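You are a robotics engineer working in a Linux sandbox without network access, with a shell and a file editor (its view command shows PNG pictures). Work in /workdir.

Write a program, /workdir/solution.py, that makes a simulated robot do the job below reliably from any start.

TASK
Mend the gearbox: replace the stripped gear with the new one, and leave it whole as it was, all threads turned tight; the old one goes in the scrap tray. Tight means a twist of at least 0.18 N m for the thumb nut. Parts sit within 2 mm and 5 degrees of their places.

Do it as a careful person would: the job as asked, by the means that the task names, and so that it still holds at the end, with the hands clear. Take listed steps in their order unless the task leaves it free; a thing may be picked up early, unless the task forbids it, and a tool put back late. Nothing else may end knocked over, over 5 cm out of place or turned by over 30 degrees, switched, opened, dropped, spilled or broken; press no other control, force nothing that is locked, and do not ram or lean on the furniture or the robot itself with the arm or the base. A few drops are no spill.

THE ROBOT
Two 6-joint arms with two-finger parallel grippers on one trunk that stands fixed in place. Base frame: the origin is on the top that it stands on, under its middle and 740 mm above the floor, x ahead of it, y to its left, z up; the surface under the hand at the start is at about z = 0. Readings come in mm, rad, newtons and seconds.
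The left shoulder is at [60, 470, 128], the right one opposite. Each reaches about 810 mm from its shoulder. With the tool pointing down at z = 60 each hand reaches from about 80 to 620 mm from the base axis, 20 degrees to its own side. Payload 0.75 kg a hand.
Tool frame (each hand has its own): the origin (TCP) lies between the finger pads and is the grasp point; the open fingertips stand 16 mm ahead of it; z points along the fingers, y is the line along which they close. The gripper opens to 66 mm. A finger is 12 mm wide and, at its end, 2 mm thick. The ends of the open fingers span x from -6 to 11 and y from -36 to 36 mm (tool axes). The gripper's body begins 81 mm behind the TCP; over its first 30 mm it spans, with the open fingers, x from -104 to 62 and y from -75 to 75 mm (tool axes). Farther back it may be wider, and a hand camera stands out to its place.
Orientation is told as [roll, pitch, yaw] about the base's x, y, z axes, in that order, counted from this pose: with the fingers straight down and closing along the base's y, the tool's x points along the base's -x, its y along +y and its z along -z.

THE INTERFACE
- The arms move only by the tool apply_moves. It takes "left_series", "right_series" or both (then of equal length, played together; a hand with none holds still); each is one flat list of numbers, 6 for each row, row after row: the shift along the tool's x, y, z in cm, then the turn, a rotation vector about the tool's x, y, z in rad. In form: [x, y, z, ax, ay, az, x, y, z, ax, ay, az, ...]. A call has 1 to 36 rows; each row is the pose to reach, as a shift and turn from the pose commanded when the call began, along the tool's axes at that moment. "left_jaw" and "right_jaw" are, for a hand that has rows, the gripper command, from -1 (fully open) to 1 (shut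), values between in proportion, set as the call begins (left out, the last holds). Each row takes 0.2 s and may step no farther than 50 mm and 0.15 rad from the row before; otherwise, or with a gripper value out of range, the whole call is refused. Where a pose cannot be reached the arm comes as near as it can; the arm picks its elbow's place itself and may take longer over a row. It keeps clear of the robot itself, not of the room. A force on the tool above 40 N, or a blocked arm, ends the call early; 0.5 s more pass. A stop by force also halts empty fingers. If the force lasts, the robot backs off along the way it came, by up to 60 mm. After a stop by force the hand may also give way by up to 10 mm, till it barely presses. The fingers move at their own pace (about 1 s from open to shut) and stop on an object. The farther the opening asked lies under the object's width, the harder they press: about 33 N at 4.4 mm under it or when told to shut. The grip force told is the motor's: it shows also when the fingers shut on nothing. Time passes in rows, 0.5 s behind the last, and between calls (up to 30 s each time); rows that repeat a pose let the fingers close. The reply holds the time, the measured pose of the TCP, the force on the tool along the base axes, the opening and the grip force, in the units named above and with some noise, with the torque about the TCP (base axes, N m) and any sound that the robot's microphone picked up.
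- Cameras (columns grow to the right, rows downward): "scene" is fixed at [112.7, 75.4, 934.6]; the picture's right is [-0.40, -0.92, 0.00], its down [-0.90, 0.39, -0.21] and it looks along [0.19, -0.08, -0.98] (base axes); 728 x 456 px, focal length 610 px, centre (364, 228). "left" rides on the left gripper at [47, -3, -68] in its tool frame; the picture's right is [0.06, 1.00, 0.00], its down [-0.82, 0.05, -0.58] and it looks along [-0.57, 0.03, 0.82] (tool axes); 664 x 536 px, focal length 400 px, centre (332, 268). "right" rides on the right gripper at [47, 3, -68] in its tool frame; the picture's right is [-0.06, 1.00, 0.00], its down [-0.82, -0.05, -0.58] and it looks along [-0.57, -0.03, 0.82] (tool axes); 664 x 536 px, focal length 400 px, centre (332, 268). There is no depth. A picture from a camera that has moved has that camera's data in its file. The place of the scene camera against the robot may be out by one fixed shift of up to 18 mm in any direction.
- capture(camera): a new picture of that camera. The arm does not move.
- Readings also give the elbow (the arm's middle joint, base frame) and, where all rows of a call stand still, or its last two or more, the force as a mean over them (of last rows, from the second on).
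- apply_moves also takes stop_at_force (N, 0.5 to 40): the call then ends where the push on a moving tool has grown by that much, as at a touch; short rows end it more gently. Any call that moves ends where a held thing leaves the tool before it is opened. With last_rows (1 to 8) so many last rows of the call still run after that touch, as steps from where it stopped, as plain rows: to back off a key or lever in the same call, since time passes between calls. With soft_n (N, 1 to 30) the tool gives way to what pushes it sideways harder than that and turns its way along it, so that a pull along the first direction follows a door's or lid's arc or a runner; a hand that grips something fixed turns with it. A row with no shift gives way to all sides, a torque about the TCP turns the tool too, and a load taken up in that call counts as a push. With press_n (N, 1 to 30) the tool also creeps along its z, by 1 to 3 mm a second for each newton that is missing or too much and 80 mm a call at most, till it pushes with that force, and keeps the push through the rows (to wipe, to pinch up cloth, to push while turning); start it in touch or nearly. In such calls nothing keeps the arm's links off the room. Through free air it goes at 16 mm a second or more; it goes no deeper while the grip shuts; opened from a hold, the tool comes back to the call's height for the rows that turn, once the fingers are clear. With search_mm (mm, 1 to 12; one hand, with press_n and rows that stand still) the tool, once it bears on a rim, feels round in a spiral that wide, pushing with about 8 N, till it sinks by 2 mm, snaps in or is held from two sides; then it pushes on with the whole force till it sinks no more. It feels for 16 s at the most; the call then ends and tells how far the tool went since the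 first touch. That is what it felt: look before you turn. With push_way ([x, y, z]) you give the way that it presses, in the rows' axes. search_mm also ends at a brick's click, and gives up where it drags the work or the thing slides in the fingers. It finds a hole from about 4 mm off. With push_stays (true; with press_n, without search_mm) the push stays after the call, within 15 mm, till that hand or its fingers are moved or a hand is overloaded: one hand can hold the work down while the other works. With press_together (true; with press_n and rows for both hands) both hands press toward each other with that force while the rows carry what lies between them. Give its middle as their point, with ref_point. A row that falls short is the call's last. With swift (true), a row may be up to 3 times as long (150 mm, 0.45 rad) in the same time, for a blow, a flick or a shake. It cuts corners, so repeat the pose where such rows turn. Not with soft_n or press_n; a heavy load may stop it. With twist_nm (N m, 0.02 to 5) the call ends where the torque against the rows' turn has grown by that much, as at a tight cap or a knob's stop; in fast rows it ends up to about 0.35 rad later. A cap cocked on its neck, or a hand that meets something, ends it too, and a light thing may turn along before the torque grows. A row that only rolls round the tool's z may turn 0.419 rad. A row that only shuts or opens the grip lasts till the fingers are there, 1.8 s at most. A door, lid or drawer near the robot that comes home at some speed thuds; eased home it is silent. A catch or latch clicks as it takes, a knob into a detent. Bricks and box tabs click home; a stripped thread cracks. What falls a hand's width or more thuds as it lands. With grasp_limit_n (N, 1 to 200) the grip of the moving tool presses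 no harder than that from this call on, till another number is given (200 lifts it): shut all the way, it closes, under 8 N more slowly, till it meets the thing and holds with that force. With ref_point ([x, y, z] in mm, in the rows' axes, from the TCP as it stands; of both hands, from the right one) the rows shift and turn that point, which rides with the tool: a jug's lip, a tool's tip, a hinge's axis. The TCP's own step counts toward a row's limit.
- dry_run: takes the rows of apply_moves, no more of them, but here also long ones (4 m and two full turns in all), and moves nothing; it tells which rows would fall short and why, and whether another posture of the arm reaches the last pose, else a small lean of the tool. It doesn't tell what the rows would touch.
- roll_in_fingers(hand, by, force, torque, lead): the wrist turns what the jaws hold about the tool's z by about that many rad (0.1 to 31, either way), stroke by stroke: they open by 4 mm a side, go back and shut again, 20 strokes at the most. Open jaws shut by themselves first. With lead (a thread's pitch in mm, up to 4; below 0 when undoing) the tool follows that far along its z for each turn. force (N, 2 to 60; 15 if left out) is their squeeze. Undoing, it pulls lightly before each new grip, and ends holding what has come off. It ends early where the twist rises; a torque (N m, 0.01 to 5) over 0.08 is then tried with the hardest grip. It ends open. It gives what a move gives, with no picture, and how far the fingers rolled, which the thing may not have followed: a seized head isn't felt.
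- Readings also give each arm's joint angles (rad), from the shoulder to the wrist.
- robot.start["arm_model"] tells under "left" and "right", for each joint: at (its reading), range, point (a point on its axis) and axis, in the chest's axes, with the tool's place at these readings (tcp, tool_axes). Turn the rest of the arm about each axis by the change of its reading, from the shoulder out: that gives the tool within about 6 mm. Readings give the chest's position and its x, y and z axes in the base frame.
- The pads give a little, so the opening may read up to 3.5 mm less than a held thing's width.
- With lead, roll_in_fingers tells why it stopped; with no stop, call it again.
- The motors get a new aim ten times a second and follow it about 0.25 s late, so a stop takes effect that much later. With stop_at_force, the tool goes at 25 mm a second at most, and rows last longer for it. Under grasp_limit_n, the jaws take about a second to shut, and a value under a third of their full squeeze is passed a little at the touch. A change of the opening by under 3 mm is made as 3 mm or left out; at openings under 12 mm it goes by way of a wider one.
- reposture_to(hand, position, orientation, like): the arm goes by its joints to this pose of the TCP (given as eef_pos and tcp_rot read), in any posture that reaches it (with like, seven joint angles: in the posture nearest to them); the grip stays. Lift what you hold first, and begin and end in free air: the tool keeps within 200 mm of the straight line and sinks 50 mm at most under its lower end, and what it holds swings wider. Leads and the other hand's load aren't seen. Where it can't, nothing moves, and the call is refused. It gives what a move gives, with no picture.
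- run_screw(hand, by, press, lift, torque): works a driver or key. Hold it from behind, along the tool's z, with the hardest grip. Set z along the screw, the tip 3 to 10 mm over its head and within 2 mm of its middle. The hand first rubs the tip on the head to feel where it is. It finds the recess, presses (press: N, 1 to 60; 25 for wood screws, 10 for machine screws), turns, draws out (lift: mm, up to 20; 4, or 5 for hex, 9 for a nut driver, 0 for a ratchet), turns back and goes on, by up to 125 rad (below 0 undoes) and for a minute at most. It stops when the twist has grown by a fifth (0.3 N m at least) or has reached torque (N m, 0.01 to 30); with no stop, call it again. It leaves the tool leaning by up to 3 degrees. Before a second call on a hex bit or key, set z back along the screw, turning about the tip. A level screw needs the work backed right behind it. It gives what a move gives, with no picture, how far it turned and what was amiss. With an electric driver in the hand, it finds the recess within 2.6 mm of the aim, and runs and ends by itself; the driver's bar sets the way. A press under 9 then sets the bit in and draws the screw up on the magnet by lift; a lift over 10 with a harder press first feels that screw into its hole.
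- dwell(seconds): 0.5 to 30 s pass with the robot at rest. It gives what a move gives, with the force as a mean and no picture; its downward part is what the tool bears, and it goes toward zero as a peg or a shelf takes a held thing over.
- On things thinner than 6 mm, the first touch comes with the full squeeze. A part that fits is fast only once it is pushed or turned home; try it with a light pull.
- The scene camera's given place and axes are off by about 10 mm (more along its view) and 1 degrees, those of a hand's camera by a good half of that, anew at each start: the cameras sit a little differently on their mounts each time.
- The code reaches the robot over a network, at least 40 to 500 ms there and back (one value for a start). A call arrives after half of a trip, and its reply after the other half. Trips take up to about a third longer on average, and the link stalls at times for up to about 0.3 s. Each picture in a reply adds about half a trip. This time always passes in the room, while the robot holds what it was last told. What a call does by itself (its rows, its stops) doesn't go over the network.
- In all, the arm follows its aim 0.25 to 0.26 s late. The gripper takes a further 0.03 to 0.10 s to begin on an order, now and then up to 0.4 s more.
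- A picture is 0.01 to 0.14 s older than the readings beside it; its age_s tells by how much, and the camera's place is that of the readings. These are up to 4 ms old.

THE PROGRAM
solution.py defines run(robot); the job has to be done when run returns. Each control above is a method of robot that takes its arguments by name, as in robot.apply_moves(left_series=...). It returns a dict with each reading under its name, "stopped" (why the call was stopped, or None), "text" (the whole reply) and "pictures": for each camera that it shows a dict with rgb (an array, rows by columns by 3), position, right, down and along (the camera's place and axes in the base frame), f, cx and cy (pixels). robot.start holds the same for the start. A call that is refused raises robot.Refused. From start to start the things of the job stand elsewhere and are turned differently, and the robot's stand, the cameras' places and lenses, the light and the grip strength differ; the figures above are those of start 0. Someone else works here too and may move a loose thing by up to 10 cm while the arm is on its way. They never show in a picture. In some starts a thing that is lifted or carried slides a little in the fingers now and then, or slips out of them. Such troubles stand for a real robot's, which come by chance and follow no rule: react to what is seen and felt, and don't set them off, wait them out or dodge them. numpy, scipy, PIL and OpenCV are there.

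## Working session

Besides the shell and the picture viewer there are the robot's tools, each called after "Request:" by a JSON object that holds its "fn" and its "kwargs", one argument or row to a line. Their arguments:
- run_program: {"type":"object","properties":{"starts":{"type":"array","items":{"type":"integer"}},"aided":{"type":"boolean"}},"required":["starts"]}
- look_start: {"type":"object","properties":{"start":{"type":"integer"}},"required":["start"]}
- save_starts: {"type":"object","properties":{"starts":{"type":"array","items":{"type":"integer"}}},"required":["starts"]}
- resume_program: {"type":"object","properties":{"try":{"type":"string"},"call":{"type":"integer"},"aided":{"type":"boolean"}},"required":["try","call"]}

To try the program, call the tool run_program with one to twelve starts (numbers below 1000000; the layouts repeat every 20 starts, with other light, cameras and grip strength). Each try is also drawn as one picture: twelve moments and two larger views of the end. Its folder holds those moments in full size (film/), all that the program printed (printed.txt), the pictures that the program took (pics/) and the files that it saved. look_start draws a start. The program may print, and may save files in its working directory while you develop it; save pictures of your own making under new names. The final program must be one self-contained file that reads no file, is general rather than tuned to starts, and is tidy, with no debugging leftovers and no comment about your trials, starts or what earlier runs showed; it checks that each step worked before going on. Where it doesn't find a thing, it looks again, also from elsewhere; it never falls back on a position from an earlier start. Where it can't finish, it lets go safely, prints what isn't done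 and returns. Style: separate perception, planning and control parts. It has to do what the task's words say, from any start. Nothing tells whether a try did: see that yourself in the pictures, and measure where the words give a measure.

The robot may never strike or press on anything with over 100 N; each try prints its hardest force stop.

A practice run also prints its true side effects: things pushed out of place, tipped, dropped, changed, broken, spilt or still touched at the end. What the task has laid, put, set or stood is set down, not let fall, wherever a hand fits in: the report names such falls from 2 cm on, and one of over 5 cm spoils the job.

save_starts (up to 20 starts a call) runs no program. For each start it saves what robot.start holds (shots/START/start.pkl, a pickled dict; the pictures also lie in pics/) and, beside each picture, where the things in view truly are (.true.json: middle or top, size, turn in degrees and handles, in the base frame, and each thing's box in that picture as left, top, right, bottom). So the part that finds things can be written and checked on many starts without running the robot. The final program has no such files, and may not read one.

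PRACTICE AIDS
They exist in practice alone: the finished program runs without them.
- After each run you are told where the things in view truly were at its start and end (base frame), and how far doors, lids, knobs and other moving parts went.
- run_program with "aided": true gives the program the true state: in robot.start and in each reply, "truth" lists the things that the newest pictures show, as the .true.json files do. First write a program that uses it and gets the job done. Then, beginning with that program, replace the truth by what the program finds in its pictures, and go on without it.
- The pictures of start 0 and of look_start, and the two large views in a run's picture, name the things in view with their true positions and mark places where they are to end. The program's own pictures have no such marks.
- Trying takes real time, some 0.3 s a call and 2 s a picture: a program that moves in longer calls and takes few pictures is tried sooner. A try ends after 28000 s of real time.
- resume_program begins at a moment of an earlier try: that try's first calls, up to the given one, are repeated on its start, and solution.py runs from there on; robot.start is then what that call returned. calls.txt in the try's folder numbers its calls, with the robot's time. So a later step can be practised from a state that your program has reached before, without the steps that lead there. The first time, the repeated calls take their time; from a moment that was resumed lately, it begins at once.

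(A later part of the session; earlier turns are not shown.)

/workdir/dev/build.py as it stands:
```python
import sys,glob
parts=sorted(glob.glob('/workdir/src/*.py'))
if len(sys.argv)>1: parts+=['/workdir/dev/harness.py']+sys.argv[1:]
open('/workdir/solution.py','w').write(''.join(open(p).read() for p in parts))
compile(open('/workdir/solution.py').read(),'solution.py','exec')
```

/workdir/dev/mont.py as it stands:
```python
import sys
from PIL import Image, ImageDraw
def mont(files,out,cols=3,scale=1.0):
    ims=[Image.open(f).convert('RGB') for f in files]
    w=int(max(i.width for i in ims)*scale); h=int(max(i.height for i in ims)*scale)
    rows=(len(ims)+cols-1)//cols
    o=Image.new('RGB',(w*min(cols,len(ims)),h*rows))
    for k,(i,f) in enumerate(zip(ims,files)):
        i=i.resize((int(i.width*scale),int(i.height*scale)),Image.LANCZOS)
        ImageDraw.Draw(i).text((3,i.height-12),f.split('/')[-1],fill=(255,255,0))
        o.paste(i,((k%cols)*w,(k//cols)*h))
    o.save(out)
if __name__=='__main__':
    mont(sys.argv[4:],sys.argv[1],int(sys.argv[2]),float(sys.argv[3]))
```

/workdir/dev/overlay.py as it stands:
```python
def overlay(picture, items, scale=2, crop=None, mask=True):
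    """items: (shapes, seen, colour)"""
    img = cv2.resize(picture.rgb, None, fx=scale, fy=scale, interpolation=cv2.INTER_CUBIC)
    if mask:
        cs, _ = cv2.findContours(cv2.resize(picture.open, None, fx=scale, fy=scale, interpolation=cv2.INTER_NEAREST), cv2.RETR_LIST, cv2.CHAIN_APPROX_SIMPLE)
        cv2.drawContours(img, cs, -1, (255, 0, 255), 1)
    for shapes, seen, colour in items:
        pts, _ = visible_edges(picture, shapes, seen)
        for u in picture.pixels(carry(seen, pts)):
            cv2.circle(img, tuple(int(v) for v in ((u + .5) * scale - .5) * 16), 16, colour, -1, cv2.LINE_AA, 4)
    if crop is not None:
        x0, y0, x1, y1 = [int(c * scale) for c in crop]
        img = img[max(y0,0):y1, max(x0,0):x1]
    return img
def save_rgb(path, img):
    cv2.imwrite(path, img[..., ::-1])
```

Request:
{"fn": "resume_program", "kwargs": {
  "try": "045_start406",
  "call": 433,
  "aided": true
}}

```text
start 406: the program ran to its end; ended at 980 s after 61 calls; force stops 0; side effects: none; picture: runs/047_start406/film.png
truly, at the start (base frame, mm): gearbox housing middle [349.0, 84.0, 58.0], turned -86.0 degrees; new gear middle [285.0, 345.0, 20.0], turned 165.0 degrees; blue gear middle [331.0, 93.0, 65.0], turned -86.0 degrees; red gear middle [334.0, 55.0, 73.0], turned -86.0 degrees; bridge bar middle [332.0, 93.0, 89.0], turned -86.0 degrees; thumb nut middle [326.0, 187.0, 100.0], turned -86.0 degrees; thumb nut middle [337.0, -1.0, 100.0], turned -86.0 degrees; stripped gear middle [329.0, 132.0, 57.0], turned -86.0 degrees; scrap top [312.0, -187.0, 14.0], turned -91.0 degrees; scrap tray middle [312.0, -187.0, 23.0], turned -91.0 degrees; repair board middle [319.0, 80.0, 9.0], turned -91.0 degrees; gearbox leaflet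 middle [594.0, 132.0, 133.0], turned -94.0 degrees; duster middle [374.0, -421.0, 16.0], its own corners [[296.0, -471.0, 1.0], [269.0, -395.0, 10.0], [463.0, -411.0, 1.0], [377.0, -510.0, 4.0]], 30% lying open
truly, at the end (base frame, mm): gearbox housing middle [349.0, 84.0, 58.0], turned -86.0 degrees; new gear middle [329.0, 132.0, 57.0], turned 102.0 degrees; blue gear middle [332.0, 93.0, 65.0], turned 15.0 degrees; red gear middle [136.0, 154.0, 10.0], turned -83.0 degrees; bridge bar middle [222.0, 184.0, 14.0], turned -86.0 degrees; thumb nut middle [351.0, 295.0, 17.0], turned -94.0 degrees; thumb nut middle [259.0, -77.0, 17.0], turned -93.0 degrees; stripped gear middle [313.0, -185.0, 24.0], turned -92.0 degrees; scrap top [312.0, -187.0, 14.0], turned -91.0 degrees; duster middle [374.0, -421.0, 16.0], its own corners [[296.0, -471.0, 1.0], [269.0, -395.0, 10.0], [463.0, -411.0, 1.0], [377.0, -510.0, 4.0]], 30% lying open; scrap tray middle [312.0, -187.0, 23.0], turned -91.0 degrees; orange club t-shirt middle [350.0, 613.0, 39.0], its own corners (two of the hem, then the upper outer ends) [[355.0, 694.0, 6.0], [373.0, 618.0, 5.0], [252.0, 597.0, 5.0], [423.0, 674.0, 7.0]], the middle of its top edge [298.0, 521.0, 6.0], 17% lying open; laundry tub middle [340.0, 622.0, 45.0], turned 180.0 degrees; repair board middle [319.0, 80.0, 9.0], turned -91.0 degrees
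```

```bash
cd /workdir; cat runs/047_start406/printed.txt; grep -E "choose_|!!" runs/047_start406/trace.txt | cut -c1-200; python3 dev/build.py; awk 'length>120{print FILENAME": "FNR}' solution.py; python3 -m pyflakes solution.py 2>&1 | head; cp solution.py dev/old/solution_048.py; cp -r src dev/old/src_048
```

```text
#448 t886   choose_grasp blue gear  8.00 = left [ 5.  0. 25.] None
python3.13: No module named pyflakes
```

Request:
{"fn": "run_program", "kwargs": {
  "starts": [500,501,502,503,504,505,506,507,508,509,510,511]
}}

```text
start 500: the program ran to its end; ended at 1317 s after 788 calls; force stops 0; side effects: none; picture: runs/048_start500/film.png
truly, at the start (base frame, mm): gearbox housing middle [326.0, 35.0, 58.0], turned -100.0 degrees; new gear middle [167.0, 261.0, 16.0], turned -119.0 degrees; blue gear middle [312.0, 48.0, 65.0], turned -100.0 degrees; red gear middle [305.0, 10.0, 73.0], turned -100.0 degrees; bridge bar middle [312.0, 48.0, 89.0], turned -100.0 degrees; thumb nut middle [328.0, 141.0, 100.0], turned -100.0 degrees; thumb nut middle [296.0, -45.0, 100.0], turned -100.0 degrees; stripped gear middle [318.0, 87.0, 57.0], turned -100.0 degrees; scrap top [324.0, -167.0, 14.0], turned -90.0 degrees; scrap tray middle [324.0, -167.0, 23.0], turned -90.0 degrees; repair board middle [325.0, 101.0, 9.0], turned -90.0 degrees; gearbox leaflet middle [581.0, 71.0, 133.0], turned -89.0 degrees; duster middle [375.0, -421.0, 16.0], its own corners [[297.0, -471.0, 1.0], [269.0, -394.0, 10.0], [463.0, -411.0, 1.0], [377.0, -510.0, 4.0]], 30% lying open
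truly, at the end (base frame, mm): gearbox housing middle [326.0, 35.0, 58.0], turned -100.0 degrees; new gear middle [318.0, 86.0, 57.0], turned -129.0 degrees; blue gear middle [312.0, 48.0, 65.0], turned -91.0 degrees; red gear middle [306.0, 10.0, 73.0], turned -81.0 degrees; bridge bar middle [312.0, 48.0, 89.0], turned -100.0 degrees; thumb nut middle [328.0, 141.0, 100.0], turned 142.0 degrees; thumb nut middle [296.0, -45.0, 100.0], turned -152.0 degrees; stripped gear middle [322.0, -168.0, 24.0], turned -138.0 degrees; scrap top [324.0, -167.0, 14.0], turned -90.0 degrees; duster middle [375.0, -421.0, 16.0], its own corners [[297.0, -471.0, 1.0], [269.0, -394.0, 10.0], [463.0, -411.0, 1.0], [377.0, -510.0, 4.0]], 30% lying open; scrap tray middle [324.0, -167.0, 23.0], turned -90.0 degrees; orange club t-shirt middle [350.0, 613.0, 39.0], its own corners (two of the hem, then the upper outer ends) [[354.0, 694.0, 6.0], [373.0, 618.0, 5.0], [251.0, 597.0, 5.0], [423.0, 674.0, 7.0]], the middle of its top edge [297.0, 521.0, 6.0], 17% lying open; laundry tub middle [340.0, 622.0, 45.0], turned -180.0 degrees; repair board middle [325.0, 101.0, 9.0], turned -90.0 degrees
Setback: the blue gear is not where it was.
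The left nut is tight: it took 0.28 N m.
The right nut is tight: it took 0.29 N m.

start 501: the program ran to its end; ended at 1174 s after 680 calls; force stops 0; side effects: none; picture: runs/048_start501/film.png
truly, at the start (base frame, mm): gearbox housing middle [319.0, 55.0, 58.0], turned -81.0 degrees; new gear middle [339.0, 263.0, 20.0], turned -61.0 degrees; blue gear middle [301.0, 63.0, 65.0], turned -81.0 degrees; red gear middle [307.0, 24.0, 73.0], turned -81.0 degrees; bridge bar middle [301.0, 63.0, 89.0], turned -81.0 degrees; thumb nut middle [285.0, 155.0, 100.0], turned -81.0 degrees; thumb nut middle [316.0, -30.0, 100.0], turned -81.0 degrees; stripped gear middle [294.0, 101.0, 57.0], turned -81.0 degrees; scrap top [368.0, -200.0, 14.0], turned -88.0 degrees; scrap tray middle [368.0, -200.0, 23.0], turned -88.0 degrees; repair board middle [360.0, 68.0, 9.0], turned -88.0 degrees; gearbox leaflet middle [647.0, 22.0, 133.0], turned -83.0 degrees; orange club t-shirt middle [400.0, 563.0, 39.0], its own corners (two of the hem, then the upper outer ends) [[404.0, 644.0, 6.0], [423.0, 568.0, 5.0], [301.0, 547.0, 5.0], [473.0, 624.0, 7.0]], the middle of its top edge [347.0, 471.0, 6.0], 17% lying open; laundry tub middle [390.0, 572.0, 45.0], turned -180.0 degrees; duster middle [425.0, -471.0, 16.0], its own corners [[347.0, -521.0, 1.0], [319.0, -444.0, 10.0], [513.0, -461.0, 1.0], [427.0, -560.0, 4.0]], 30% lying open
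truly, at the end (base frame, mm): gearbox housing middle [318.0, 55.0, 58.0], turned -81.0 degrees; new gear middle [294.0, 101.0, 57.0], turned -124.0 degrees; blue gear middle [300.0, 63.0, 65.0], turned -84.0 degrees; red gear middle [307.0, 24.0, 73.0], turned -84.0 degrees; bridge bar middle [300.0, 62.0, 89.0], turned -80.0 degrees; thumb nut middle [285.0, 155.0, 100.0], turned -174.0 degrees; thumb nut middle [316.0, -30.0, 100.0], turned -103.0 degrees; stripped gear middle [369.0, -200.0, 24.0], turned -116.0 degrees; scrap top [368.0, -200.0, 14.0], turned -88.0 degrees; duster middle [425.0, -471.0, 16.0], its own corners [[347.0, -521.0, 1.0], [319.0, -444.0, 10.0], [513.0, -461.0, 1.0], [427.0, -560.0, 4.0]], 30% lying open; scrap tray middle [368.0, -200.0, 23.0], turned -88.0 degrees; laundry tub middle [390.0, 572.0, 45.0], turned -180.0 degrees; repair board middle [360.0, 68.0, 9.0], turned -88.0 degrees
Setback: the new gear has been moved.
The left nut is tight: it took 0.29 N m.
The right nut is tight: it took 0.35 N m.

start 502: the program ran to its end; ended at 2020 s after 928 calls; force stops 0; side effects: none; picture: runs/048_start502/film.png
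truly, at the start (base frame, mm): gearbox housing middle [324.0, 82.0, 58.0], turned -96.0 degrees; new gear middle [309.0, 336.0, 20.0], turned 76.0 degrees; blue gear middle [309.0, 94.0, 65.0], turned -96.0 degrees; red gear middle [305.0, 55.0, 73.0], turned -96.0 degrees; bridge bar middle [309.0, 94.0, 89.0], turned -96.0 degrees; thumb nut middle [319.0, 187.0, 100.0], turned -96.0 degrees; thumb nut middle [299.0, 0.0, 100.0], turned -96.0 degrees; stripped gear middle [313.0, 132.0, 57.0], turned -96.0 degrees; scrap top [325.0, -168.0, 14.0], turned -90.0 degrees; scrap tray middle [325.0, -168.0, 23.0], turned -90.0 degrees; repair board middle [325.0, 100.0, 9.0], turned -90.0 degrees; gearbox leaflet middle [589.0, 150.0, 133.0], turned -89.0 degrees; duster middle [375.0, -421.0, 16.0], its own corners [[297.0, -471.0, 1.0], [269.0, -394.0, 10.0], [463.0, -411.0, 1.0], [377.0, -510.0, 4.0]], 30% lying open
truly, at the end (base frame, mm): gearbox housing middle [324.0, 81.0, 57.0], turned -96.0 degrees; new gear middle [313.0, 131.0, 57.0], turned 2.0 degrees; blue gear middle [309.0, 92.0, 65.0], turned -77.0 degrees; red gear middle [304.0, 54.0, 73.0], turned -98.0 degrees; bridge bar middle [308.0, 93.0, 89.0], turned -96.0 degrees; thumb nut middle [319.0, 186.0, 100.0], turned 172.0 degrees; thumb nut middle [298.0, -1.0, 100.0], turned -125.0 degrees; stripped gear middle [325.0, -169.0, 24.0], turned -115.0 degrees; scrap top [325.0, -168.0, 14.0], turned -90.0 degrees; duster middle [375.0, -421.0, 16.0], its own corners [[297.0, -471.0, 1.0], [269.0, -394.0, 10.0], [463.0, -411.0, 1.0], [377.0, -510.0, 4.0]], 30% lying open; scrap tray middle [325.0, -168.0, 23.0], turned -90.0 degrees; orange club t-shirt middle [350.0, 613.0, 39.0], its own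 corners (two of the hem, then the upper outer ends) [[354.0, 694.0, 6.0], [373.0, 618.0, 5.0], [251.0, 597.0, 5.0], [423.0, 674.0, 7.0]], the middle of its top edge [297.0, 521.0, 6.0], 17% lying open; laundry tub middle [340.0, 622.0, 45.0], turned -180.0 degrees; repair board middle [325.0, 99.0, 9.0], turned -90.0 degrees; gearbox leaflet middle [589.0, 150.0, 133.0], turned -89.0 degrees
Setback: the part slipped out of the fingers.
Setback: the bar does not come to lie upright.
Setback: the bar does not come to lie upright.
The left nut is tight: it took 0.30 N m.
The right nut is tight: it took 0.28 N m.

start 503: the program ran to its end; ended at 1568 s after 758 calls; force stops 0; side effects: none; picture: runs/048_start503/film.png
truly, at the start (base frame, mm): gearbox housing middle [342.0, 50.0, 58.0], turned -95.0 degrees; new gear middle [215.0, 221.0, 16.0], turned 95.0 degrees; blue gear middle [326.0, 61.0, 65.0], turned -95.0 degrees; red gear middle [323.0, 22.0, 73.0], turned -95.0 degrees; bridge bar middle [326.0, 61.0, 89.0], turned -95.0 degrees; thumb nut middle [334.0, 155.0, 100.0], turned -95.0 degrees; thumb nut middle [319.0, -33.0, 100.0], turned -95.0 degrees; stripped gear middle [329.0, 100.0, 57.0], turned -95.0 degrees; scrap top [375.0, -218.0, 14.0], turned -90.0 degrees; scrap tray middle [375.0, -218.0, 23.0], turned -90.0 degrees; repair board middle [375.0, 50.0, 9.0], turned -90.0 degrees; gearbox leaflet middle [658.0, 15.0, 133.0], turned -87.0 degrees; duster middle [425.0, -471.0, 16.0], its own corners [[347.0, -521.0, 1.0], [319.0, -444.0, 10.0], [513.0, -461.0, 1.0], [427.0, -560.0, 4.0]], 30% lying open
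truly, at the end (base frame, mm): gearbox housing middle [342.0, 49.0, 58.0], turned -95.0 degrees; new gear middle [330.0, 99.0, 57.0], turned 68.0 degrees; blue gear middle [327.0, 60.0, 65.0], turned -119.0 degrees; red gear middle [324.0, 21.0, 73.0], turned -98.0 degrees; bridge bar middle [327.0, 60.0, 89.0], turned -95.0 degrees; thumb nut middle [334.0, 154.0, 100.0], turned 170.0 degrees; thumb nut middle [319.0, -33.0, 100.0], turned -92.0 degrees; stripped gear middle [378.0, -216.0, 24.0], turned -93.0 degrees; scrap top [375.0, -218.0, 14.0], turned -90.0 degrees; duster middle [425.0, -471.0, 16.0], its own corners [[347.0, -521.0, 1.0], [319.0, -444.0, 10.0], [513.0, -461.0, 1.0], [427.0, -560.0, 4.0]], 30% lying open; scrap tray middle [375.0, -218.0, 23.0], turned -90.0 degrees; orange club t-shirt middle [400.0, 563.0, 39.0], its own corners (two of the hem, then the upper outer ends) [[404.0, 644.0, 6.0], [423.0, 568.0, 5.0], [301.0, 547.0, 5.0], [473.0, 624.0, 7.0]], the middle of its top edge [347.0, 471.0, 6.0], 17% lying open; laundry tub middle [390.0, 572.0, 45.0], turned -180.0 degrees; repair board middle [375.0, 50.0, 9.0], turned -90.0 degrees
The left nut is tight: it took 0.32 N m.
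The right nut is tight: it took 0.27 N m.

start 504: the program ran to its end; ended at 1423 s after 753 calls; force stops 0; side effects: none; picture: runs/048_start504/film.png
truly, at the start (base frame, mm): gearbox housing middle [381.0, -17.0, 58.0], turned -102.0 degrees; new gear middle [353.0, 188.0, 24.0], turned 133.0 degrees; blue gear middle [367.0, -4.0, 65.0], turned -102.0 degrees; red gear middle [359.0, -42.0, 73.0], turned -102.0 degrees; bridge bar middle [367.0, -4.0, 89.0], turned -102.0 degrees; thumb nut middle [386.0, 88.0, 100.0], turned -102.0 degrees; thumb nut middle [348.0, -96.0, 100.0], turned -102.0 degrees; stripped gear middle [375.0, 34.0, 57.0], turned -102.0 degrees; scrap top [385.0, -257.0, 14.0], turned -89.0 degrees; scrap tray middle [385.0, -257.0, 23.0], turned -89.0 degrees; repair board middle [380.0, 11.0, 9.0], turned -89.0 degrees; gearbox leaflet middle [656.0, 24.0, 133.0], turned -90.0 degrees; duster middle [425.0, -521.0, 16.0], its own corners [[347.0, -571.0, 1.0], [319.0, -494.0, 10.0], [513.0, -511.0, 1.0], [427.0, -610.0, 4.0]], 30% lying open
truly, at the end (base frame, mm): gearbox housing middle [381.0, -17.0, 57.0], turned -102.0 degrees; new gear middle [375.0, 34.0, 57.0], turned 76.0 degrees; blue gear middle [367.0, -4.0, 65.0], turned -109.0 degrees; red gear middle [359.0, -43.0, 73.0], turned -105.0 degrees; bridge bar middle [368.0, -4.0, 89.0], turned -102.0 degrees; thumb nut middle [386.0, 88.0, 100.0], turned 95.0 degrees; thumb nut middle [348.0, -96.0, 100.0], turned -130.0 degrees; stripped gear middle [387.0, -256.0, 24.0], turned -138.0 degrees; scrap top [385.0, -257.0, 14.0], turned -89.0 degrees; orange club t-shirt middle [400.0, 513.0, 39.0], its own corners (two of the hem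, then the upper outer ends) [[404.0, 594.0, 6.0], [423.0, 518.0, 5.0], [301.0, 497.0, 5.0], [473.0, 574.0, 7.0]], the middle of its top edge [347.0, 421.0, 6.0], 17% lying open; scrap tray middle [385.0, -257.0, 23.0], turned -89.0 degrees; laundry tub middle [390.0, 522.0, 45.0], turned -180.0 degrees; duster middle [425.0, -521.0, 16.0], its own corners [[347.0, -571.0, 1.0], [319.0, -494.0, 10.0], [513.0, -511.0, 1.0], [427.0, -610.0, 4.0]], 30% lying open
Setback: the left nut has been moved.
The left nut is tight: it took 0.29 N m.
The right nut is tight: it took 0.29 N m.

start 505: the program ran to its end; ended at 1543 s after 750 calls; force stops 0; side effects: none; picture: runs/048_start505/film.png
truly, at the start (base frame, mm): gearbox housing middle [276.0, 66.0, 58.0], turned -104.0 degrees; new gear middle [280.0, 346.0, 20.0], turned -111.0 degrees; blue gear middle [263.0, 80.0, 65.0], turned -104.0 degrees; red gear middle [253.0, 42.0, 73.0], turned -104.0 degrees; bridge bar middle [263.0, 80.0, 89.0], turned -104.0 degrees; thumb nut middle [286.0, 171.0, 100.0], turned -104.0 degrees; thumb nut middle [239.0, -12.0, 100.0], turned -104.0 degrees; stripped gear middle [272.0, 117.0, 57.0], turned -104.0 degrees; scrap top [304.0, -200.0, 14.0], turned -91.0 degrees; scrap tray middle [304.0, -200.0, 23.0], turned -91.0 degrees; repair board middle [311.0, 68.0, 9.0], turned -91.0 degrees; gearbox leaflet middle [586.0, 58.0, 133.0], turned -93.0 degrees; duster middle [375.0, -471.0, 16.0], its own corners [[297.0, -521.0, 1.0], [269.0, -444.0, 10.0], [463.0, -461.0, 1.0], [377.0, -560.0, 4.0]], 30% lying open; orange club t-shirt middle [350.0, 563.0, 39.0], its own corners (two of the hem, then the upper outer ends) [[354.0, 644.0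, 6.0], [373.0, 568.0, 5.0], [251.0, 547.0, 5.0], [423.0, 624.0, 7.0]], the middle of its top edge [297.0, 471.0, 6.0], 17% lying open
truly, at the end (base frame, mm): gearbox housing middle [276.0, 65.0, 58.0], turned -104.0 degrees; new gear middle [273.0, 116.0, 57.0], turned 167.0 degrees; blue gear middle [263.0, 79.0, 65.0], turned -89.0 degrees; red gear middle [253.0, 41.0, 73.0], turned -108.0 degrees; bridge bar middle [263.0, 79.0, 89.0], turned -104.0 degrees; thumb nut middle [286.0, 170.0, 100.0], turned 163.0 degrees; thumb nut middle [239.0, -12.0, 100.0], turned -171.0 degrees; stripped gear middle [307.0, -200.0, 24.0], turned -129.0 degrees; scrap top [304.0, -200.0, 14.0], turned -91.0 degrees; duster middle [375.0, -471.0, 16.0], its own corners [[297.0, -521.0, 1.0], [269.0, -444.0, 10.0], [463.0, -461.0, 1.0], [377.0, -560.0, 4.0]], 30% lying open; orange club t-shirt middle [350.0, 563.0, 39.0], its own corners (two of the hem, then the upper outer ends) [[354.0, 644.0, 6.0], [373.0, 568.0, 5.0], [251.0, 547.0, 5.0], [423.0, 624.0, 7.0]], the middle of its top edge [297.0, 471.0, 6.0], 17% lying open; scrap tray middle [304.0, -200.0, 23.0], turned -91.0 degrees; laundry tub middle [340.0, 572.0, 45.0], turned -180.0 degrees; repair board middle [311.0, 68.0, 9.0], turned -91.0 degrees
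The left nut is tight: it took 0.27 N m.
The right nut is tight: it took 0.31 N m.

start 506: the program ran to its end; ended at 1429 s after 772 calls; force stops 0; side effects: none; picture: runs/048_start506/film.png
truly, at the start (base frame, mm): gearbox housing middle [349.0, 84.0, 58.0], turned -86.0 degrees; new gear middle [285.0, 345.0, 20.0], turned 165.0 degrees; blue gear middle [331.0, 93.0, 65.0], turned -86.0 degrees; red gear middle [334.0, 55.0, 73.0], turned -86.0 degrees; bridge bar middle [332.0, 93.0, 89.0], turned -86.0 degrees; thumb nut middle [326.0, 187.0, 100.0], turned -86.0 degrees; thumb nut middle [337.0, -1.0, 100.0], turned -86.0 degrees; stripped gear middle [329.0, 132.0, 57.0], turned -86.0 degrees; scrap top [312.0, -187.0, 14.0], turned -91.0 degrees; scrap tray middle [312.0, -187.0, 23.0], turned -91.0 degrees; repair board middle [319.0, 80.0, 9.0], turned -91.0 degrees; gearbox leaflet middle [594.0, 132.0, 133.0], turned -94.0 degrees; duster middle [374.0, -421.0, 16.0], its own corners [[296.0, -471.0, 1.0], [269.0, -395.0, 10.0], [463.0, -411.0, 1.0], [377.0, -510.0, 4.0]], 30% lying open
truly, at the end (base frame, mm): gearbox housing middle [349.0, 84.0, 57.0], turned -87.0 degrees; new gear middle [329.0, 132.0, 57.0], turned 101.0 degrees; blue gear middle [331.0, 93.0, 65.0], turned -90.0 degrees; red gear middle [334.0, 54.0, 73.0], turned -89.0 degrees; bridge bar middle [332.0, 93.0, 89.0], turned -86.0 degrees; thumb nut middle [326.0, 187.0, 100.0], turned 179.0 degrees; thumb nut middle [337.0, -1.0, 100.0], turned -176.0 degrees; stripped gear middle [311.0, -186.0, 24.0], turned -92.0 degrees; scrap top [312.0, -187.0, 14.0], turned -91.0 degrees; duster middle [374.0, -421.0, 16.0], its own corners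 [[296.0, -471.0, 1.0], [269.0, -395.0, 10.0], [463.0, -411.0, 1.0], [377.0, -510.0, 4.0]], 30% lying open; scrap tray middle [312.0, -187.0, 23.0], turned -91.0 degrees; orange club t-shirt middle [350.0, 613.0, 39.0], its own corners (two of the hem, then the upper outer ends) [[355.0, 694.0, 6.0], [373.0, 618.0, 5.0], [252.0, 597.0, 5.0], [423.0, 674.0, 7.0]], the middle of its top edge [298.0, 521.0, 6.0], 17% lying open; laundry tub middle [340.0, 622.0, 45.0], turned 180.0 degrees; repair board middle [319.0, 80.0, 9.0], turned -91.0 degrees
The left nut is tight: it took 0.32 N m.
The right nut is tight: it took 0.32 N m.

start 507: the program ran to its end; ended at 1319 s after 777 calls; force stops 0; side effects: none; picture: runs/048_start507/film.png
truly, at the start (base frame, mm): gearbox housing middle [330.0, 64.0, 58.0], turned -86.0 degrees; new gear middle [288.0, 315.0, 20.0], turned 165.0 degrees; blue gear middle [313.0, 73.0, 65.0], turned -86.0 degrees; red gear middle [315.0, 34.0, 73.0], turned -86.0 degrees; bridge bar middle [313.0, 73.0, 89.0], turned -86.0 degrees; thumb nut middle [307.0, 167.0, 100.0], turned -86.0 degrees; thumb nut middle [319.0, -21.0, 100.0], turned -86.0 degrees; stripped gear middle [310.0, 112.0, 57.0], turned -86.0 degrees; scrap top [308.0, -218.0, 14.0], turned -93.0 degrees; repair board middle [320.0, 50.0, 9.0], turned -93.0 degrees; scrap tray middle [308.0, -218.0, 23.0], turned -93.0 degrees; gearbox leaflet middle [602.0, 104.0, 133.0], turned -90.0 degrees; duster middle [374.0, -421.0, 16.0], its own corners [[296.0, -471.0, 1.0], [269.0, -395.0, 10.0], [463.0, -411.0, 1.0], [377.0, -510.0, 4.0]], 30% lying open
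truly, at the end (base frame, mm): gearbox housing middle [330.0, 64.0, 58.0], turned -86.0 degrees; new gear middle [310.0, 112.0, 57.0], turned 123.0 degrees; blue gear middle [313.0, 73.0, 65.0], turned 10.0 degrees; red gear middle [315.0, 35.0, 73.0], turned -90.0 degrees; bridge bar middle [312.0, 73.0, 89.0], turned -87.0 degrees; thumb nut middle [307.0, 167.0, 100.0], turned -154.0 degrees; thumb nut middle [318.0, -20.0, 100.0], turned -126.0 degrees; stripped gear middle [308.0, -218.0, 24.0], turned -151.0 degrees; scrap top [308.0, -218.0, 14.0], turned -93.0 degrees; duster middle [374.0, -421.0, 16.0], its own corners [[296.0, -471.0, 1.0], [269.0, -395.0, 10.0], [463.0, -411.0, 1.0], [377.0, -510.0, 4.0]], 30% lying open; scrap tray middle [308.0, -218.0, 23.0], turned -93.0 degrees; laundry tub middle [340.0, 622.0, 45.0], turned 180.0 degrees; repair board middle [320.0, 50.0, 9.0], turned -93.0 degrees
The left nut is tight: it took 0.28 N m.
The right nut is tight: it took 0.27 N m.

start 508: the program ran to its end; ended at 1334 s after 751 calls; force stops 0; side effects: none; picture: runs/048_start508/film.png
truly, at the start (base frame, mm): gearbox housing middle [403.0, 30.0, 58.0], turned -83.0 degrees; new gear middle [326.0, 272.0, 24.0], turned -166.0 degrees; blue gear middle [385.0, 38.0, 65.0], turned -83.0 degrees; red gear middle [390.0, 0.0, 73.0], turned -83.0 degrees; bridge bar middle [385.0, 38.0, 89.0], turned -83.0 degrees; thumb nut middle [374.0, 132.0, 100.0], turned -83.0 degrees; thumb nut middle [397.0, -55.0, 100.0], turned -83.0 degrees; stripped gear middle [381.0, 77.0, 57.0], turned -83.0 degrees; scrap top [374.0, -221.0, 14.0], turned -91.0 degrees; scrap tray middle [374.0, -221.0, 23.0], turned -91.0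 degrees; repair board middle [379.0, 47.0, 9.0], turned -91.0 degrees; gearbox leaflet middle [640.0, 49.0, 133.0], turned -89.0 degrees; duster middle [425.0, -471.0, 16.0], its own corners [[347.0, -521.0, 1.0], [319.0, -444.0, 10.0], [513.0, -461.0, 1.0], [427.0, -560.0, 4.0]], 30% lying open
truly, at the end (base frame, mm): gearbox housing middle [400.0, 28.0, 58.0], turned -85.0 degrees; new gear middle [379.0, 75.0, 57.0], turned 154.0 degrees; blue gear middle [383.0, 36.0, 65.0], turned -87.0 degrees; red gear middle [387.0, -3.0, 73.0], turned -87.0 degrees; bridge bar middle [383.0, 36.0, 89.0], turned -85.0 degrees; thumb nut middle [374.0, 130.0, 100.0], turned 167.0 degrees; thumb nut middle [391.0, -58.0, 100.0], turned -65.0 degrees; stripped gear middle [374.0, -220.0, 24.0], turned -115.0 degrees; scrap top [374.0, -221.0, 14.0], turned -91.0 degrees; duster middle [425.0, -471.0, 16.0], its own corners [[347.0, -521.0, 1.0], [319.0, -444.0, 10.0], [513.0, -461.0, 1.0], [427.0, -560.0, 4.0]], 30% lying open; scrap tray middle [374.0, -221.0, 23.0], turned -91.0 degrees; orange club t-shirt middle [400.0, 563.0, 39.0], its own corners (two of the hem, then the upper outer ends) [[404.0, 644.0, 6.0], [423.0, 568.0, 5.0], [301.0, 547.0, 5.0], [473.0, 624.0, 7.0]], the middle of its top edge [347.0, 471.0, 6.0], 17% lying open; laundry tub middle [390.0, 572.0, 45.0], turned -180.0 degrees; repair board middle [379.0, 47.0, 9.0], turned -91.0 degrees
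The left nut is tight: it took 0.29 N m.
The right nut is tight: it took 0.35 N m.

start 509: the program ran to its end; ended at 1207 s after 765 calls; force stops 0; side effects: none; picture: runs/048_start509/film.png
truly, at the start (base frame, mm): gearbox housing middle [324.0, -116.0, 58.0], turned -115.0 degrees; new gear middle [286.0, 163.0, 20.0], turned 17.0 degrees; blue gear middle [313.0, -100.0, 65.0], turned -115.0 degrees; red gear middle [297.0, -136.0, 73.0], turned -115.0 degrees; bridge bar middle [313.0, -100.0, 89.0], turned -115.0 degrees; thumb nut middle [352.0, -15.0, 100.0], turned -115.0 degrees; thumb nut middle [273.0, -186.0, 100.0], turned -115.0 degrees; stripped gear middle [329.0, -65.0, 57.0], turned -115.0 degrees; scrap top [329.0, -344.0, 14.0], turned -89.0 degrees; scrap tray middle [329.0, -344.0, 23.0], turned -89.0 degrees; repair board middle [325.0, -76.0, 9.0], turned -89.0 degrees; duster middle [374.0, -571.0, 16.0], its own corners [[296.0, -621.0, 1.0], [269.0, -545.0, 10.0], [463.0, -561.0, 1.0], [377.0, -660.0, 4.0]], 30% lying open; gearbox leaflet middle [599.0, -29.0, 133.0], turned -94.0 degrees
truly, at the end (base frame, mm): gearbox housing middle [324.0, -117.0, 58.0], turned -115.0 degrees; new gear middle [329.0, -65.0, 57.0], turned -10.0 degrees; blue gear middle [313.0, -101.0, 65.0], turned -118.0 degrees; red gear middle [297.0, -136.0, 73.0], turned -118.0 degrees; bridge bar middle [312.0, -101.0, 89.0], turned -115.0 degrees; thumb nut middle [352.0, -15.0, 100.0], turned -166.0 degrees; thumb nut middle [273.0, -186.0, 100.0], turned -153.0 degrees; stripped gear middle [330.0, -345.0, 24.0], turned -160.0 degrees; scrap top [329.0, -344.0, 14.0], turned -89.0 degrees; orange club t-shirt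 middle [350.0, 463.0, 39.0], its own corners (two of the hem, then the upper outer ends) [[355.0, 544.0, 6.0], [373.0, 468.0, 5.0], [252.0, 447.0, 5.0], [423.0, 524.0, 7.0]], the middle of its top edge [298.0, 371.0, 6.0], 17% lying open; scrap tray middle [329.0, -344.0, 23.0], turned -89.0 degrees; laundry tub middle [340.0, 472.0, 45.0], turned 180.0 degrees; duster middle [374.0, -571.0, 16.0], its own corners [[296.0, -621.0, 1.0], [269.0, -545.0, 10.0], [463.0, -561.0, 1.0], [377.0, -660.0, 4.0]], 30% lying open; repair board middle [325.0, -76.0, 9.0], turned -89.0 degrees
The left nut is tight: it took 0.32 N m.
The right nut is tight: it took 0.30 N m.

start 510: the program ran to its end; ended at 1270 s after 769 calls; force stops 0; side effects: none; picture: runs/048_start510/film.png
truly, at the start (base frame, mm): gearbox housing middle [377.0, 51.0, 58.0], turned -101.0 degrees; new gear middle [326.0, 323.0, 20.0], turned 136.0 degrees; blue gear middle [362.0, 64.0, 65.0], turned -101.0 degrees; red gear middle [355.0, 25.0, 73.0], turned -101.0 degrees; bridge bar middle [362.0, 64.0, 89.0], turned -101.0 degrees; thumb nut middle [380.0, 156.0, 100.0], turned -101.0 degrees; thumb nut middle [345.0, -29.0, 100.0], turned -101.0 degrees; stripped gear middle [370.0, 102.0, 57.0], turned -101.0 degrees; scrap top [384.0, -190.0, 14.0], turned -88.0 degrees; scrap tray middle [384.0, -190.0, 23.0], turned -88.0 degrees; repair board middle [373.0, 78.0, 9.0], turned -88.0 degrees; gearbox leaflet middle [648.0, 77.0, 133.0], turned -91.0 degrees; duster middle [424.0, -471.0, 16.0], its own corners [[346.0, -521.0, 1.0], [319.0, -445.0, 10.0], [513.0, -461.0, 1.0], [427.0, -560.0, 4.0]], 30% lying open
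truly, at the end (base frame, mm): gearbox housing middle [376.0, 50.0, 58.0], turned -101.0 degrees; new gear middle [369.0, 102.0, 57.0], turned 59.0 degrees; blue gear middle [362.0, 63.0, 65.0], turned -94.0 degrees; red gear middle [355.0, 25.0, 73.0], turned -103.0 degrees; bridge bar middle [362.0, 63.0, 89.0], turned -101.0 degrees; thumb nut middle [380.0, 156.0, 100.0], turned 172.0 degrees; thumb nut middle [345.0, -29.0, 100.0], turned 126.0 degrees; stripped gear middle [384.0, -189.0, 24.0], turned -106.0 degrees; scrap top [385.0, -190.0, 14.0], turned -88.0 degrees; duster middle [424.0, -471.0, 16.0], its own corners [[346.0, -521.0, 1.0], [319.0, -445.0, 10.0], [513.0, -461.0, 1.0], [427.0, -560.0, 4.0]], 30% lying open; orange club t-shirt middle [400.0, 563.0, 39.0], its own corners (two of the hem, then the upper outer ends) [[405.0, 644.0, 6.0], [423.0, 568.0, 5.0], [302.0, 547.0, 5.0], [473.0, 624.0, 7.0]], the middle of its top edge [348.0, 471.0, 6.0], 17% lying open; scrap tray middle [385.0, -190.0, 23.0], turned -88.0 degrees; laundry tub middle [390.0, 572.0, 45.0], turned 180.0 degrees; repair board middle [373.0, 78.0, 9.0], turned -88.0 degrees
The left nut is tight: it took 0.27 N m.
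Setback: the right nut has been moved.
The right nut is tight: it took 0.28 N m.

start 511: the program ran to its end; ended at 1209 s after 684 calls; force stops 0; side effects: none; picture: runs/048_start511/film.png
truly, at the start (base frame, mm): gearbox housing middle [264.0, -33.0, 58.0], turned -92.0 degrees; new gear middle [170.0, 210.0, 17.0], turned 129.0 degrees; blue gear middle [247.0, -23.0, 65.0], turned -92.0 degrees; red gear middle [246.0, -62.0, 73.0], turned -92.0 degrees; bridge bar middle [247.0, -23.0, 89.0], turned -92.0 degrees; thumb nut middle [250.0, 71.0, 100.0], turned -92.0 degrees; thumb nut middle [244.0, -117.0, 100.0], turned -92.0 degrees; stripped gear middle [249.0, 16.0, 57.0], turned -92.0 degrees; scrap top [312.0, -228.0, 14.0], turned -92.0 degrees; repair board middle [320.0, 40.0, 9.0], turned -92.0 degrees; scrap tray middle [312.0, -228.0, 23.0], turned -92.0 degrees; gearbox leaflet middle [591.0, 96.0, 133.0], turned -90.0 degrees; duster middle [375.0, -471.0, 16.0], its own corners [[297.0, -521.0, 1.0], [269.0, -444.0, 10.0], [463.0, -461.0, 1.0], [377.0, -560.0, 4.0]], 30% lying open
truly, at the end (base frame, mm): gearbox housing middle [263.0, -33.0, 58.0], turned -92.0 degrees; new gear middle [249.0, 16.0, 57.0], turned 130.0 degrees; blue gear middle [247.0, -22.0, 65.0], turned -95.0 degrees; red gear middle [246.0, -61.0, 73.0], turned -94.0 degrees; bridge bar middle [247.0, -22.0, 89.0], turned -92.0 degrees; thumb nut middle [250.0, 72.0, 100.0], turned -171.0 degrees; thumb nut middle [244.0, -116.0, 100.0], turned -176.0 degrees; stripped gear middle [313.0, -228.0, 24.0], turned -136.0 degrees; scrap top [312.0, -228.0, 14.0], turned -92.0 degrees; duster middle [375.0, -471.0, 16.0], its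 own corners [[297.0, -521.0, 1.0], [269.0, -444.0, 10.0], [463.0, -461.0, 1.0], [377.0, -560.0, 4.0]], 30% lying open; scrap tray middle [312.0, -228.0, 23.0], turned -92.0 degrees; orange club t-shirt middle [350.0, 563.0, 39.0], its own corners (two of the hem, then the upper outer ends) [[354.0, 644.0, 6.0], [373.0, 568.0, 5.0], [251.0, 547.0, 5.0], [423.0, 624.0, 7.0]], the middle of its top edge [297.0, 471.0, 6.0], 17% lying open; laundry tub middle [340.0, 572.0, 45.0], turned -180.0 degrees; repair board middle [320.0, 40.0, 9.0], turned -92.0 degrees
The left nut is tight: it took 0.28 N m.
The right nut is tight: it took 0.29 N m.
```

View /workdir/runs/048_start502/film.png

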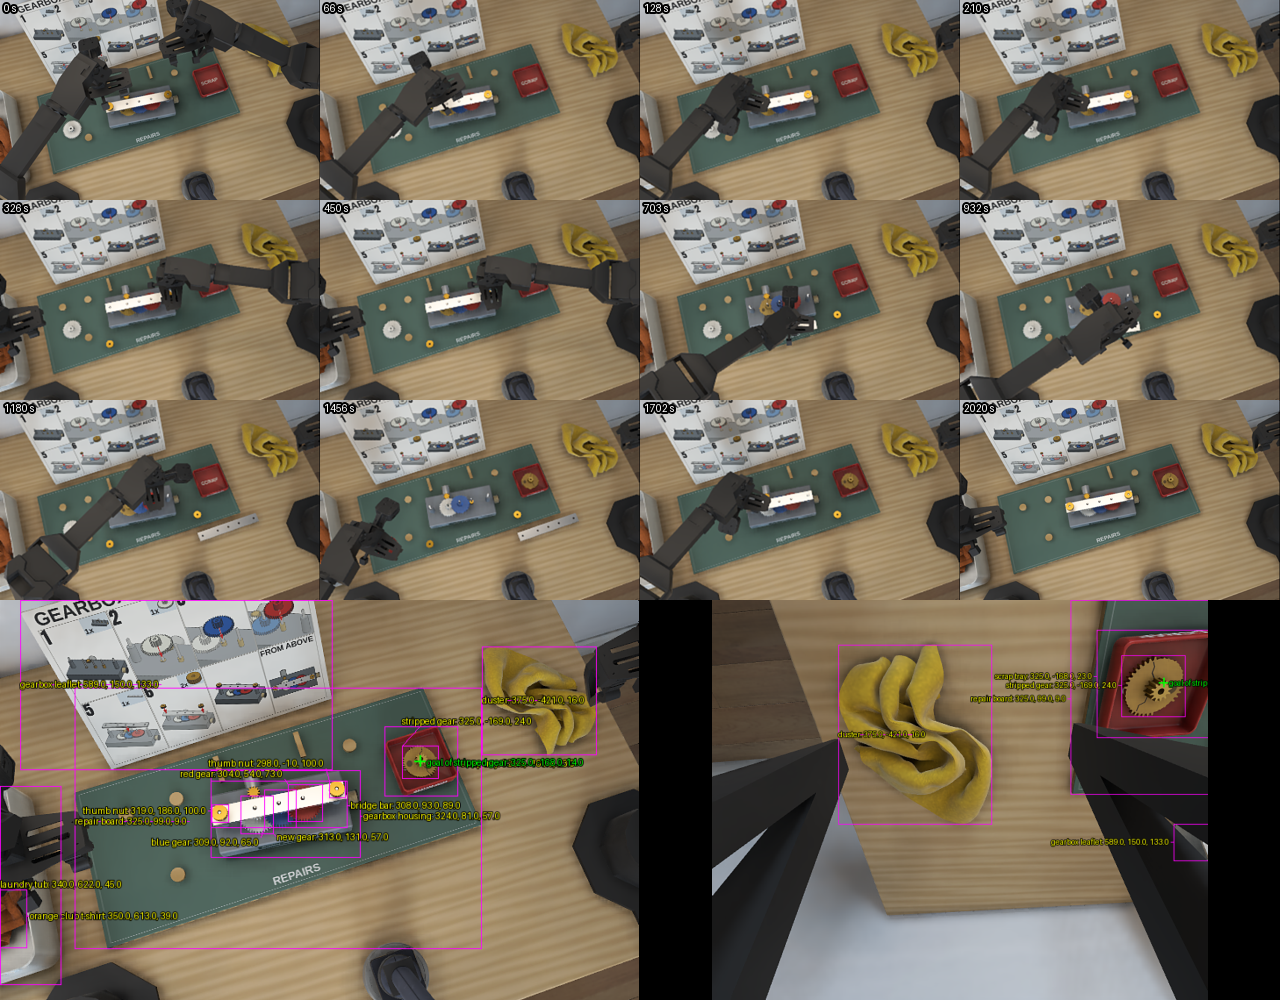

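```bash
cd /workdir; ls runs/048_start502; ls runs/048_start502/pics | grep png | tr '\n' ' '; head -3 runs/048_start502/calls.txt
```

```text
calls.txt
film
film.png
pics
printed.txt
solution.py
000_left.png 000_right.png 000_scene.png 006_right.png 009_right.png 011_right.png 014_right.png 017_right.png 021_right.png 025_left.png 028_left.png 030_left.png 033_left.png 036_left.png 040_left.png 044_left.png 046_left.png 057_left.png 072_left.png 081_left.png 091_left.png 103_left.png 115_left.png 126_left.png 136_left.png 142_left.png 147_left.png 152_left.png 157_right.png 159_right.png 170_right.png 182_right.png 196_right.png 209_right.png 222_right.png 232_right.png 242_right.png 255_right.png 266_right.png 269_right.png 275_right.png 279_left.png 281_left.png 289_left.png 295_left.png 297_left.png 301_left.png 303_left.png 305_left.png 307_left.png 316_left.png 318_left.png 322_left.png 324_left.png 326_left.png 328_left.png 337_left.png 339_left.png 342_left.png 345_left.png 347_left.png 349_left.png 359_left.png 361_left.png 364_left.png 366_left.png 369_left.png 371_left.png 380_left.png 382_left.png 385_left.png 387_left.png 389_left.png 391_left.png 400_left.png 402_left.png 405_left.png 407_left.png 410_left.png 412_left.png 421_left.png 424_left.png 427_left.png 429_left.png 431_left.png 433_left.png 442_left.png 444_left.png 447_left.png 449_left.png 451_left.png 453_left.png 462_left.png 464_left.png 467_left.png 469_left.png 471_left.png 473_left.png 478_right.png 480_right.png 494_right.png 497_right.png 502_right.png 507_left.png 509_left.png 515_left.png 518_left.png 523_left.png 526_left.png 528_left.png 534_left.png 537_left.png 543_left.png 547_left.png 549_left.png 557_left.png 560_left.png 565_left.png 570_right.png 572_right.png 579_right.png 582_right.png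 588_right.png 593_left.png 595_left.png 603_left.png 606_left.png 609_left.png 615_left.png 621_left.png 625_left.png 627_left.png 632_left.png 635_left.png 637_left.png 644_left.png 649_left.png 653_left.png 655_left.png 662_left.png 665_left.png 667_left.png 670_left.png 675_left.png 680_right.png 682_right.png 687_right.png 690_right.png 695_right.png 701_left.png 703_left.png 714_left.png 717_left.png 719_left.png 723_left.png 728_left.png 731_left.png 733_left.png 739_left.png 741_left.png 746_left.png 751_left.png 758_left.png 767_left.png 776_left.png 785_left.png 797_left.png 806_left.png 817_left.png 833_left.png 848_right.png 850_right.png 857_right.png 859_right.png 861_right.png 869_right.png 875_right.png 884_right.png 896_right.png 908_right.png 922_right.png 931_right.png 941_right.png 960_right.png 981_right.png 984_left.png 986_left.png 989_right.png 1 2.7 s reposture_to
2 5.3 s apply_moves
3 6.2 s reposture_to
```

```bash
cd /workdir; P=runs/048_start502/pics; python3 dev/mont.py /tmp/m.png 4 0.5 $P/303_left.png $P/305_left.png $P/324_left.png $P/326_left.png $P/345_left.png $P/347_left.png $P/366_left.png $P/387_left.png $P/407_left.png $P/429_left.png $P/449_left.png $P/469_left.png 2>&1 | tail -1; sed -n 285,312p runs/048_start502/calls.txt | tr '\n' ';'
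```

```text
285 611.3 s capture;286 617.1 s apply_moves;287 617.3 s capture;288 632.0 s apply_moves;289 634.1 s apply_moves;290 637.5 s apply_moves;291 641.3 s apply_moves;292 644.4 s apply_moves;293 646.5 s apply_moves;294 649.7 s apply_moves;295 650.0 s capture;296 655.3 s apply_moves;297 655.5 s capture;298 663.8 s apply_moves;299 665.2 s apply_moves;300 665.4 s capture;301 671.4 s apply_moves;302 671.6 s capture;303 677.3 s apply_moves;304 677.5 s capture;305 683.2 s apply_moves;306 683.4 s capture;307 693.7 s apply_moves;308 695.9 s apply_moves;309 699.3 s apply_moves;310 703.1 s apply_moves;311 706.3 s apply_moves;312 708.1 s apply_moves;
```

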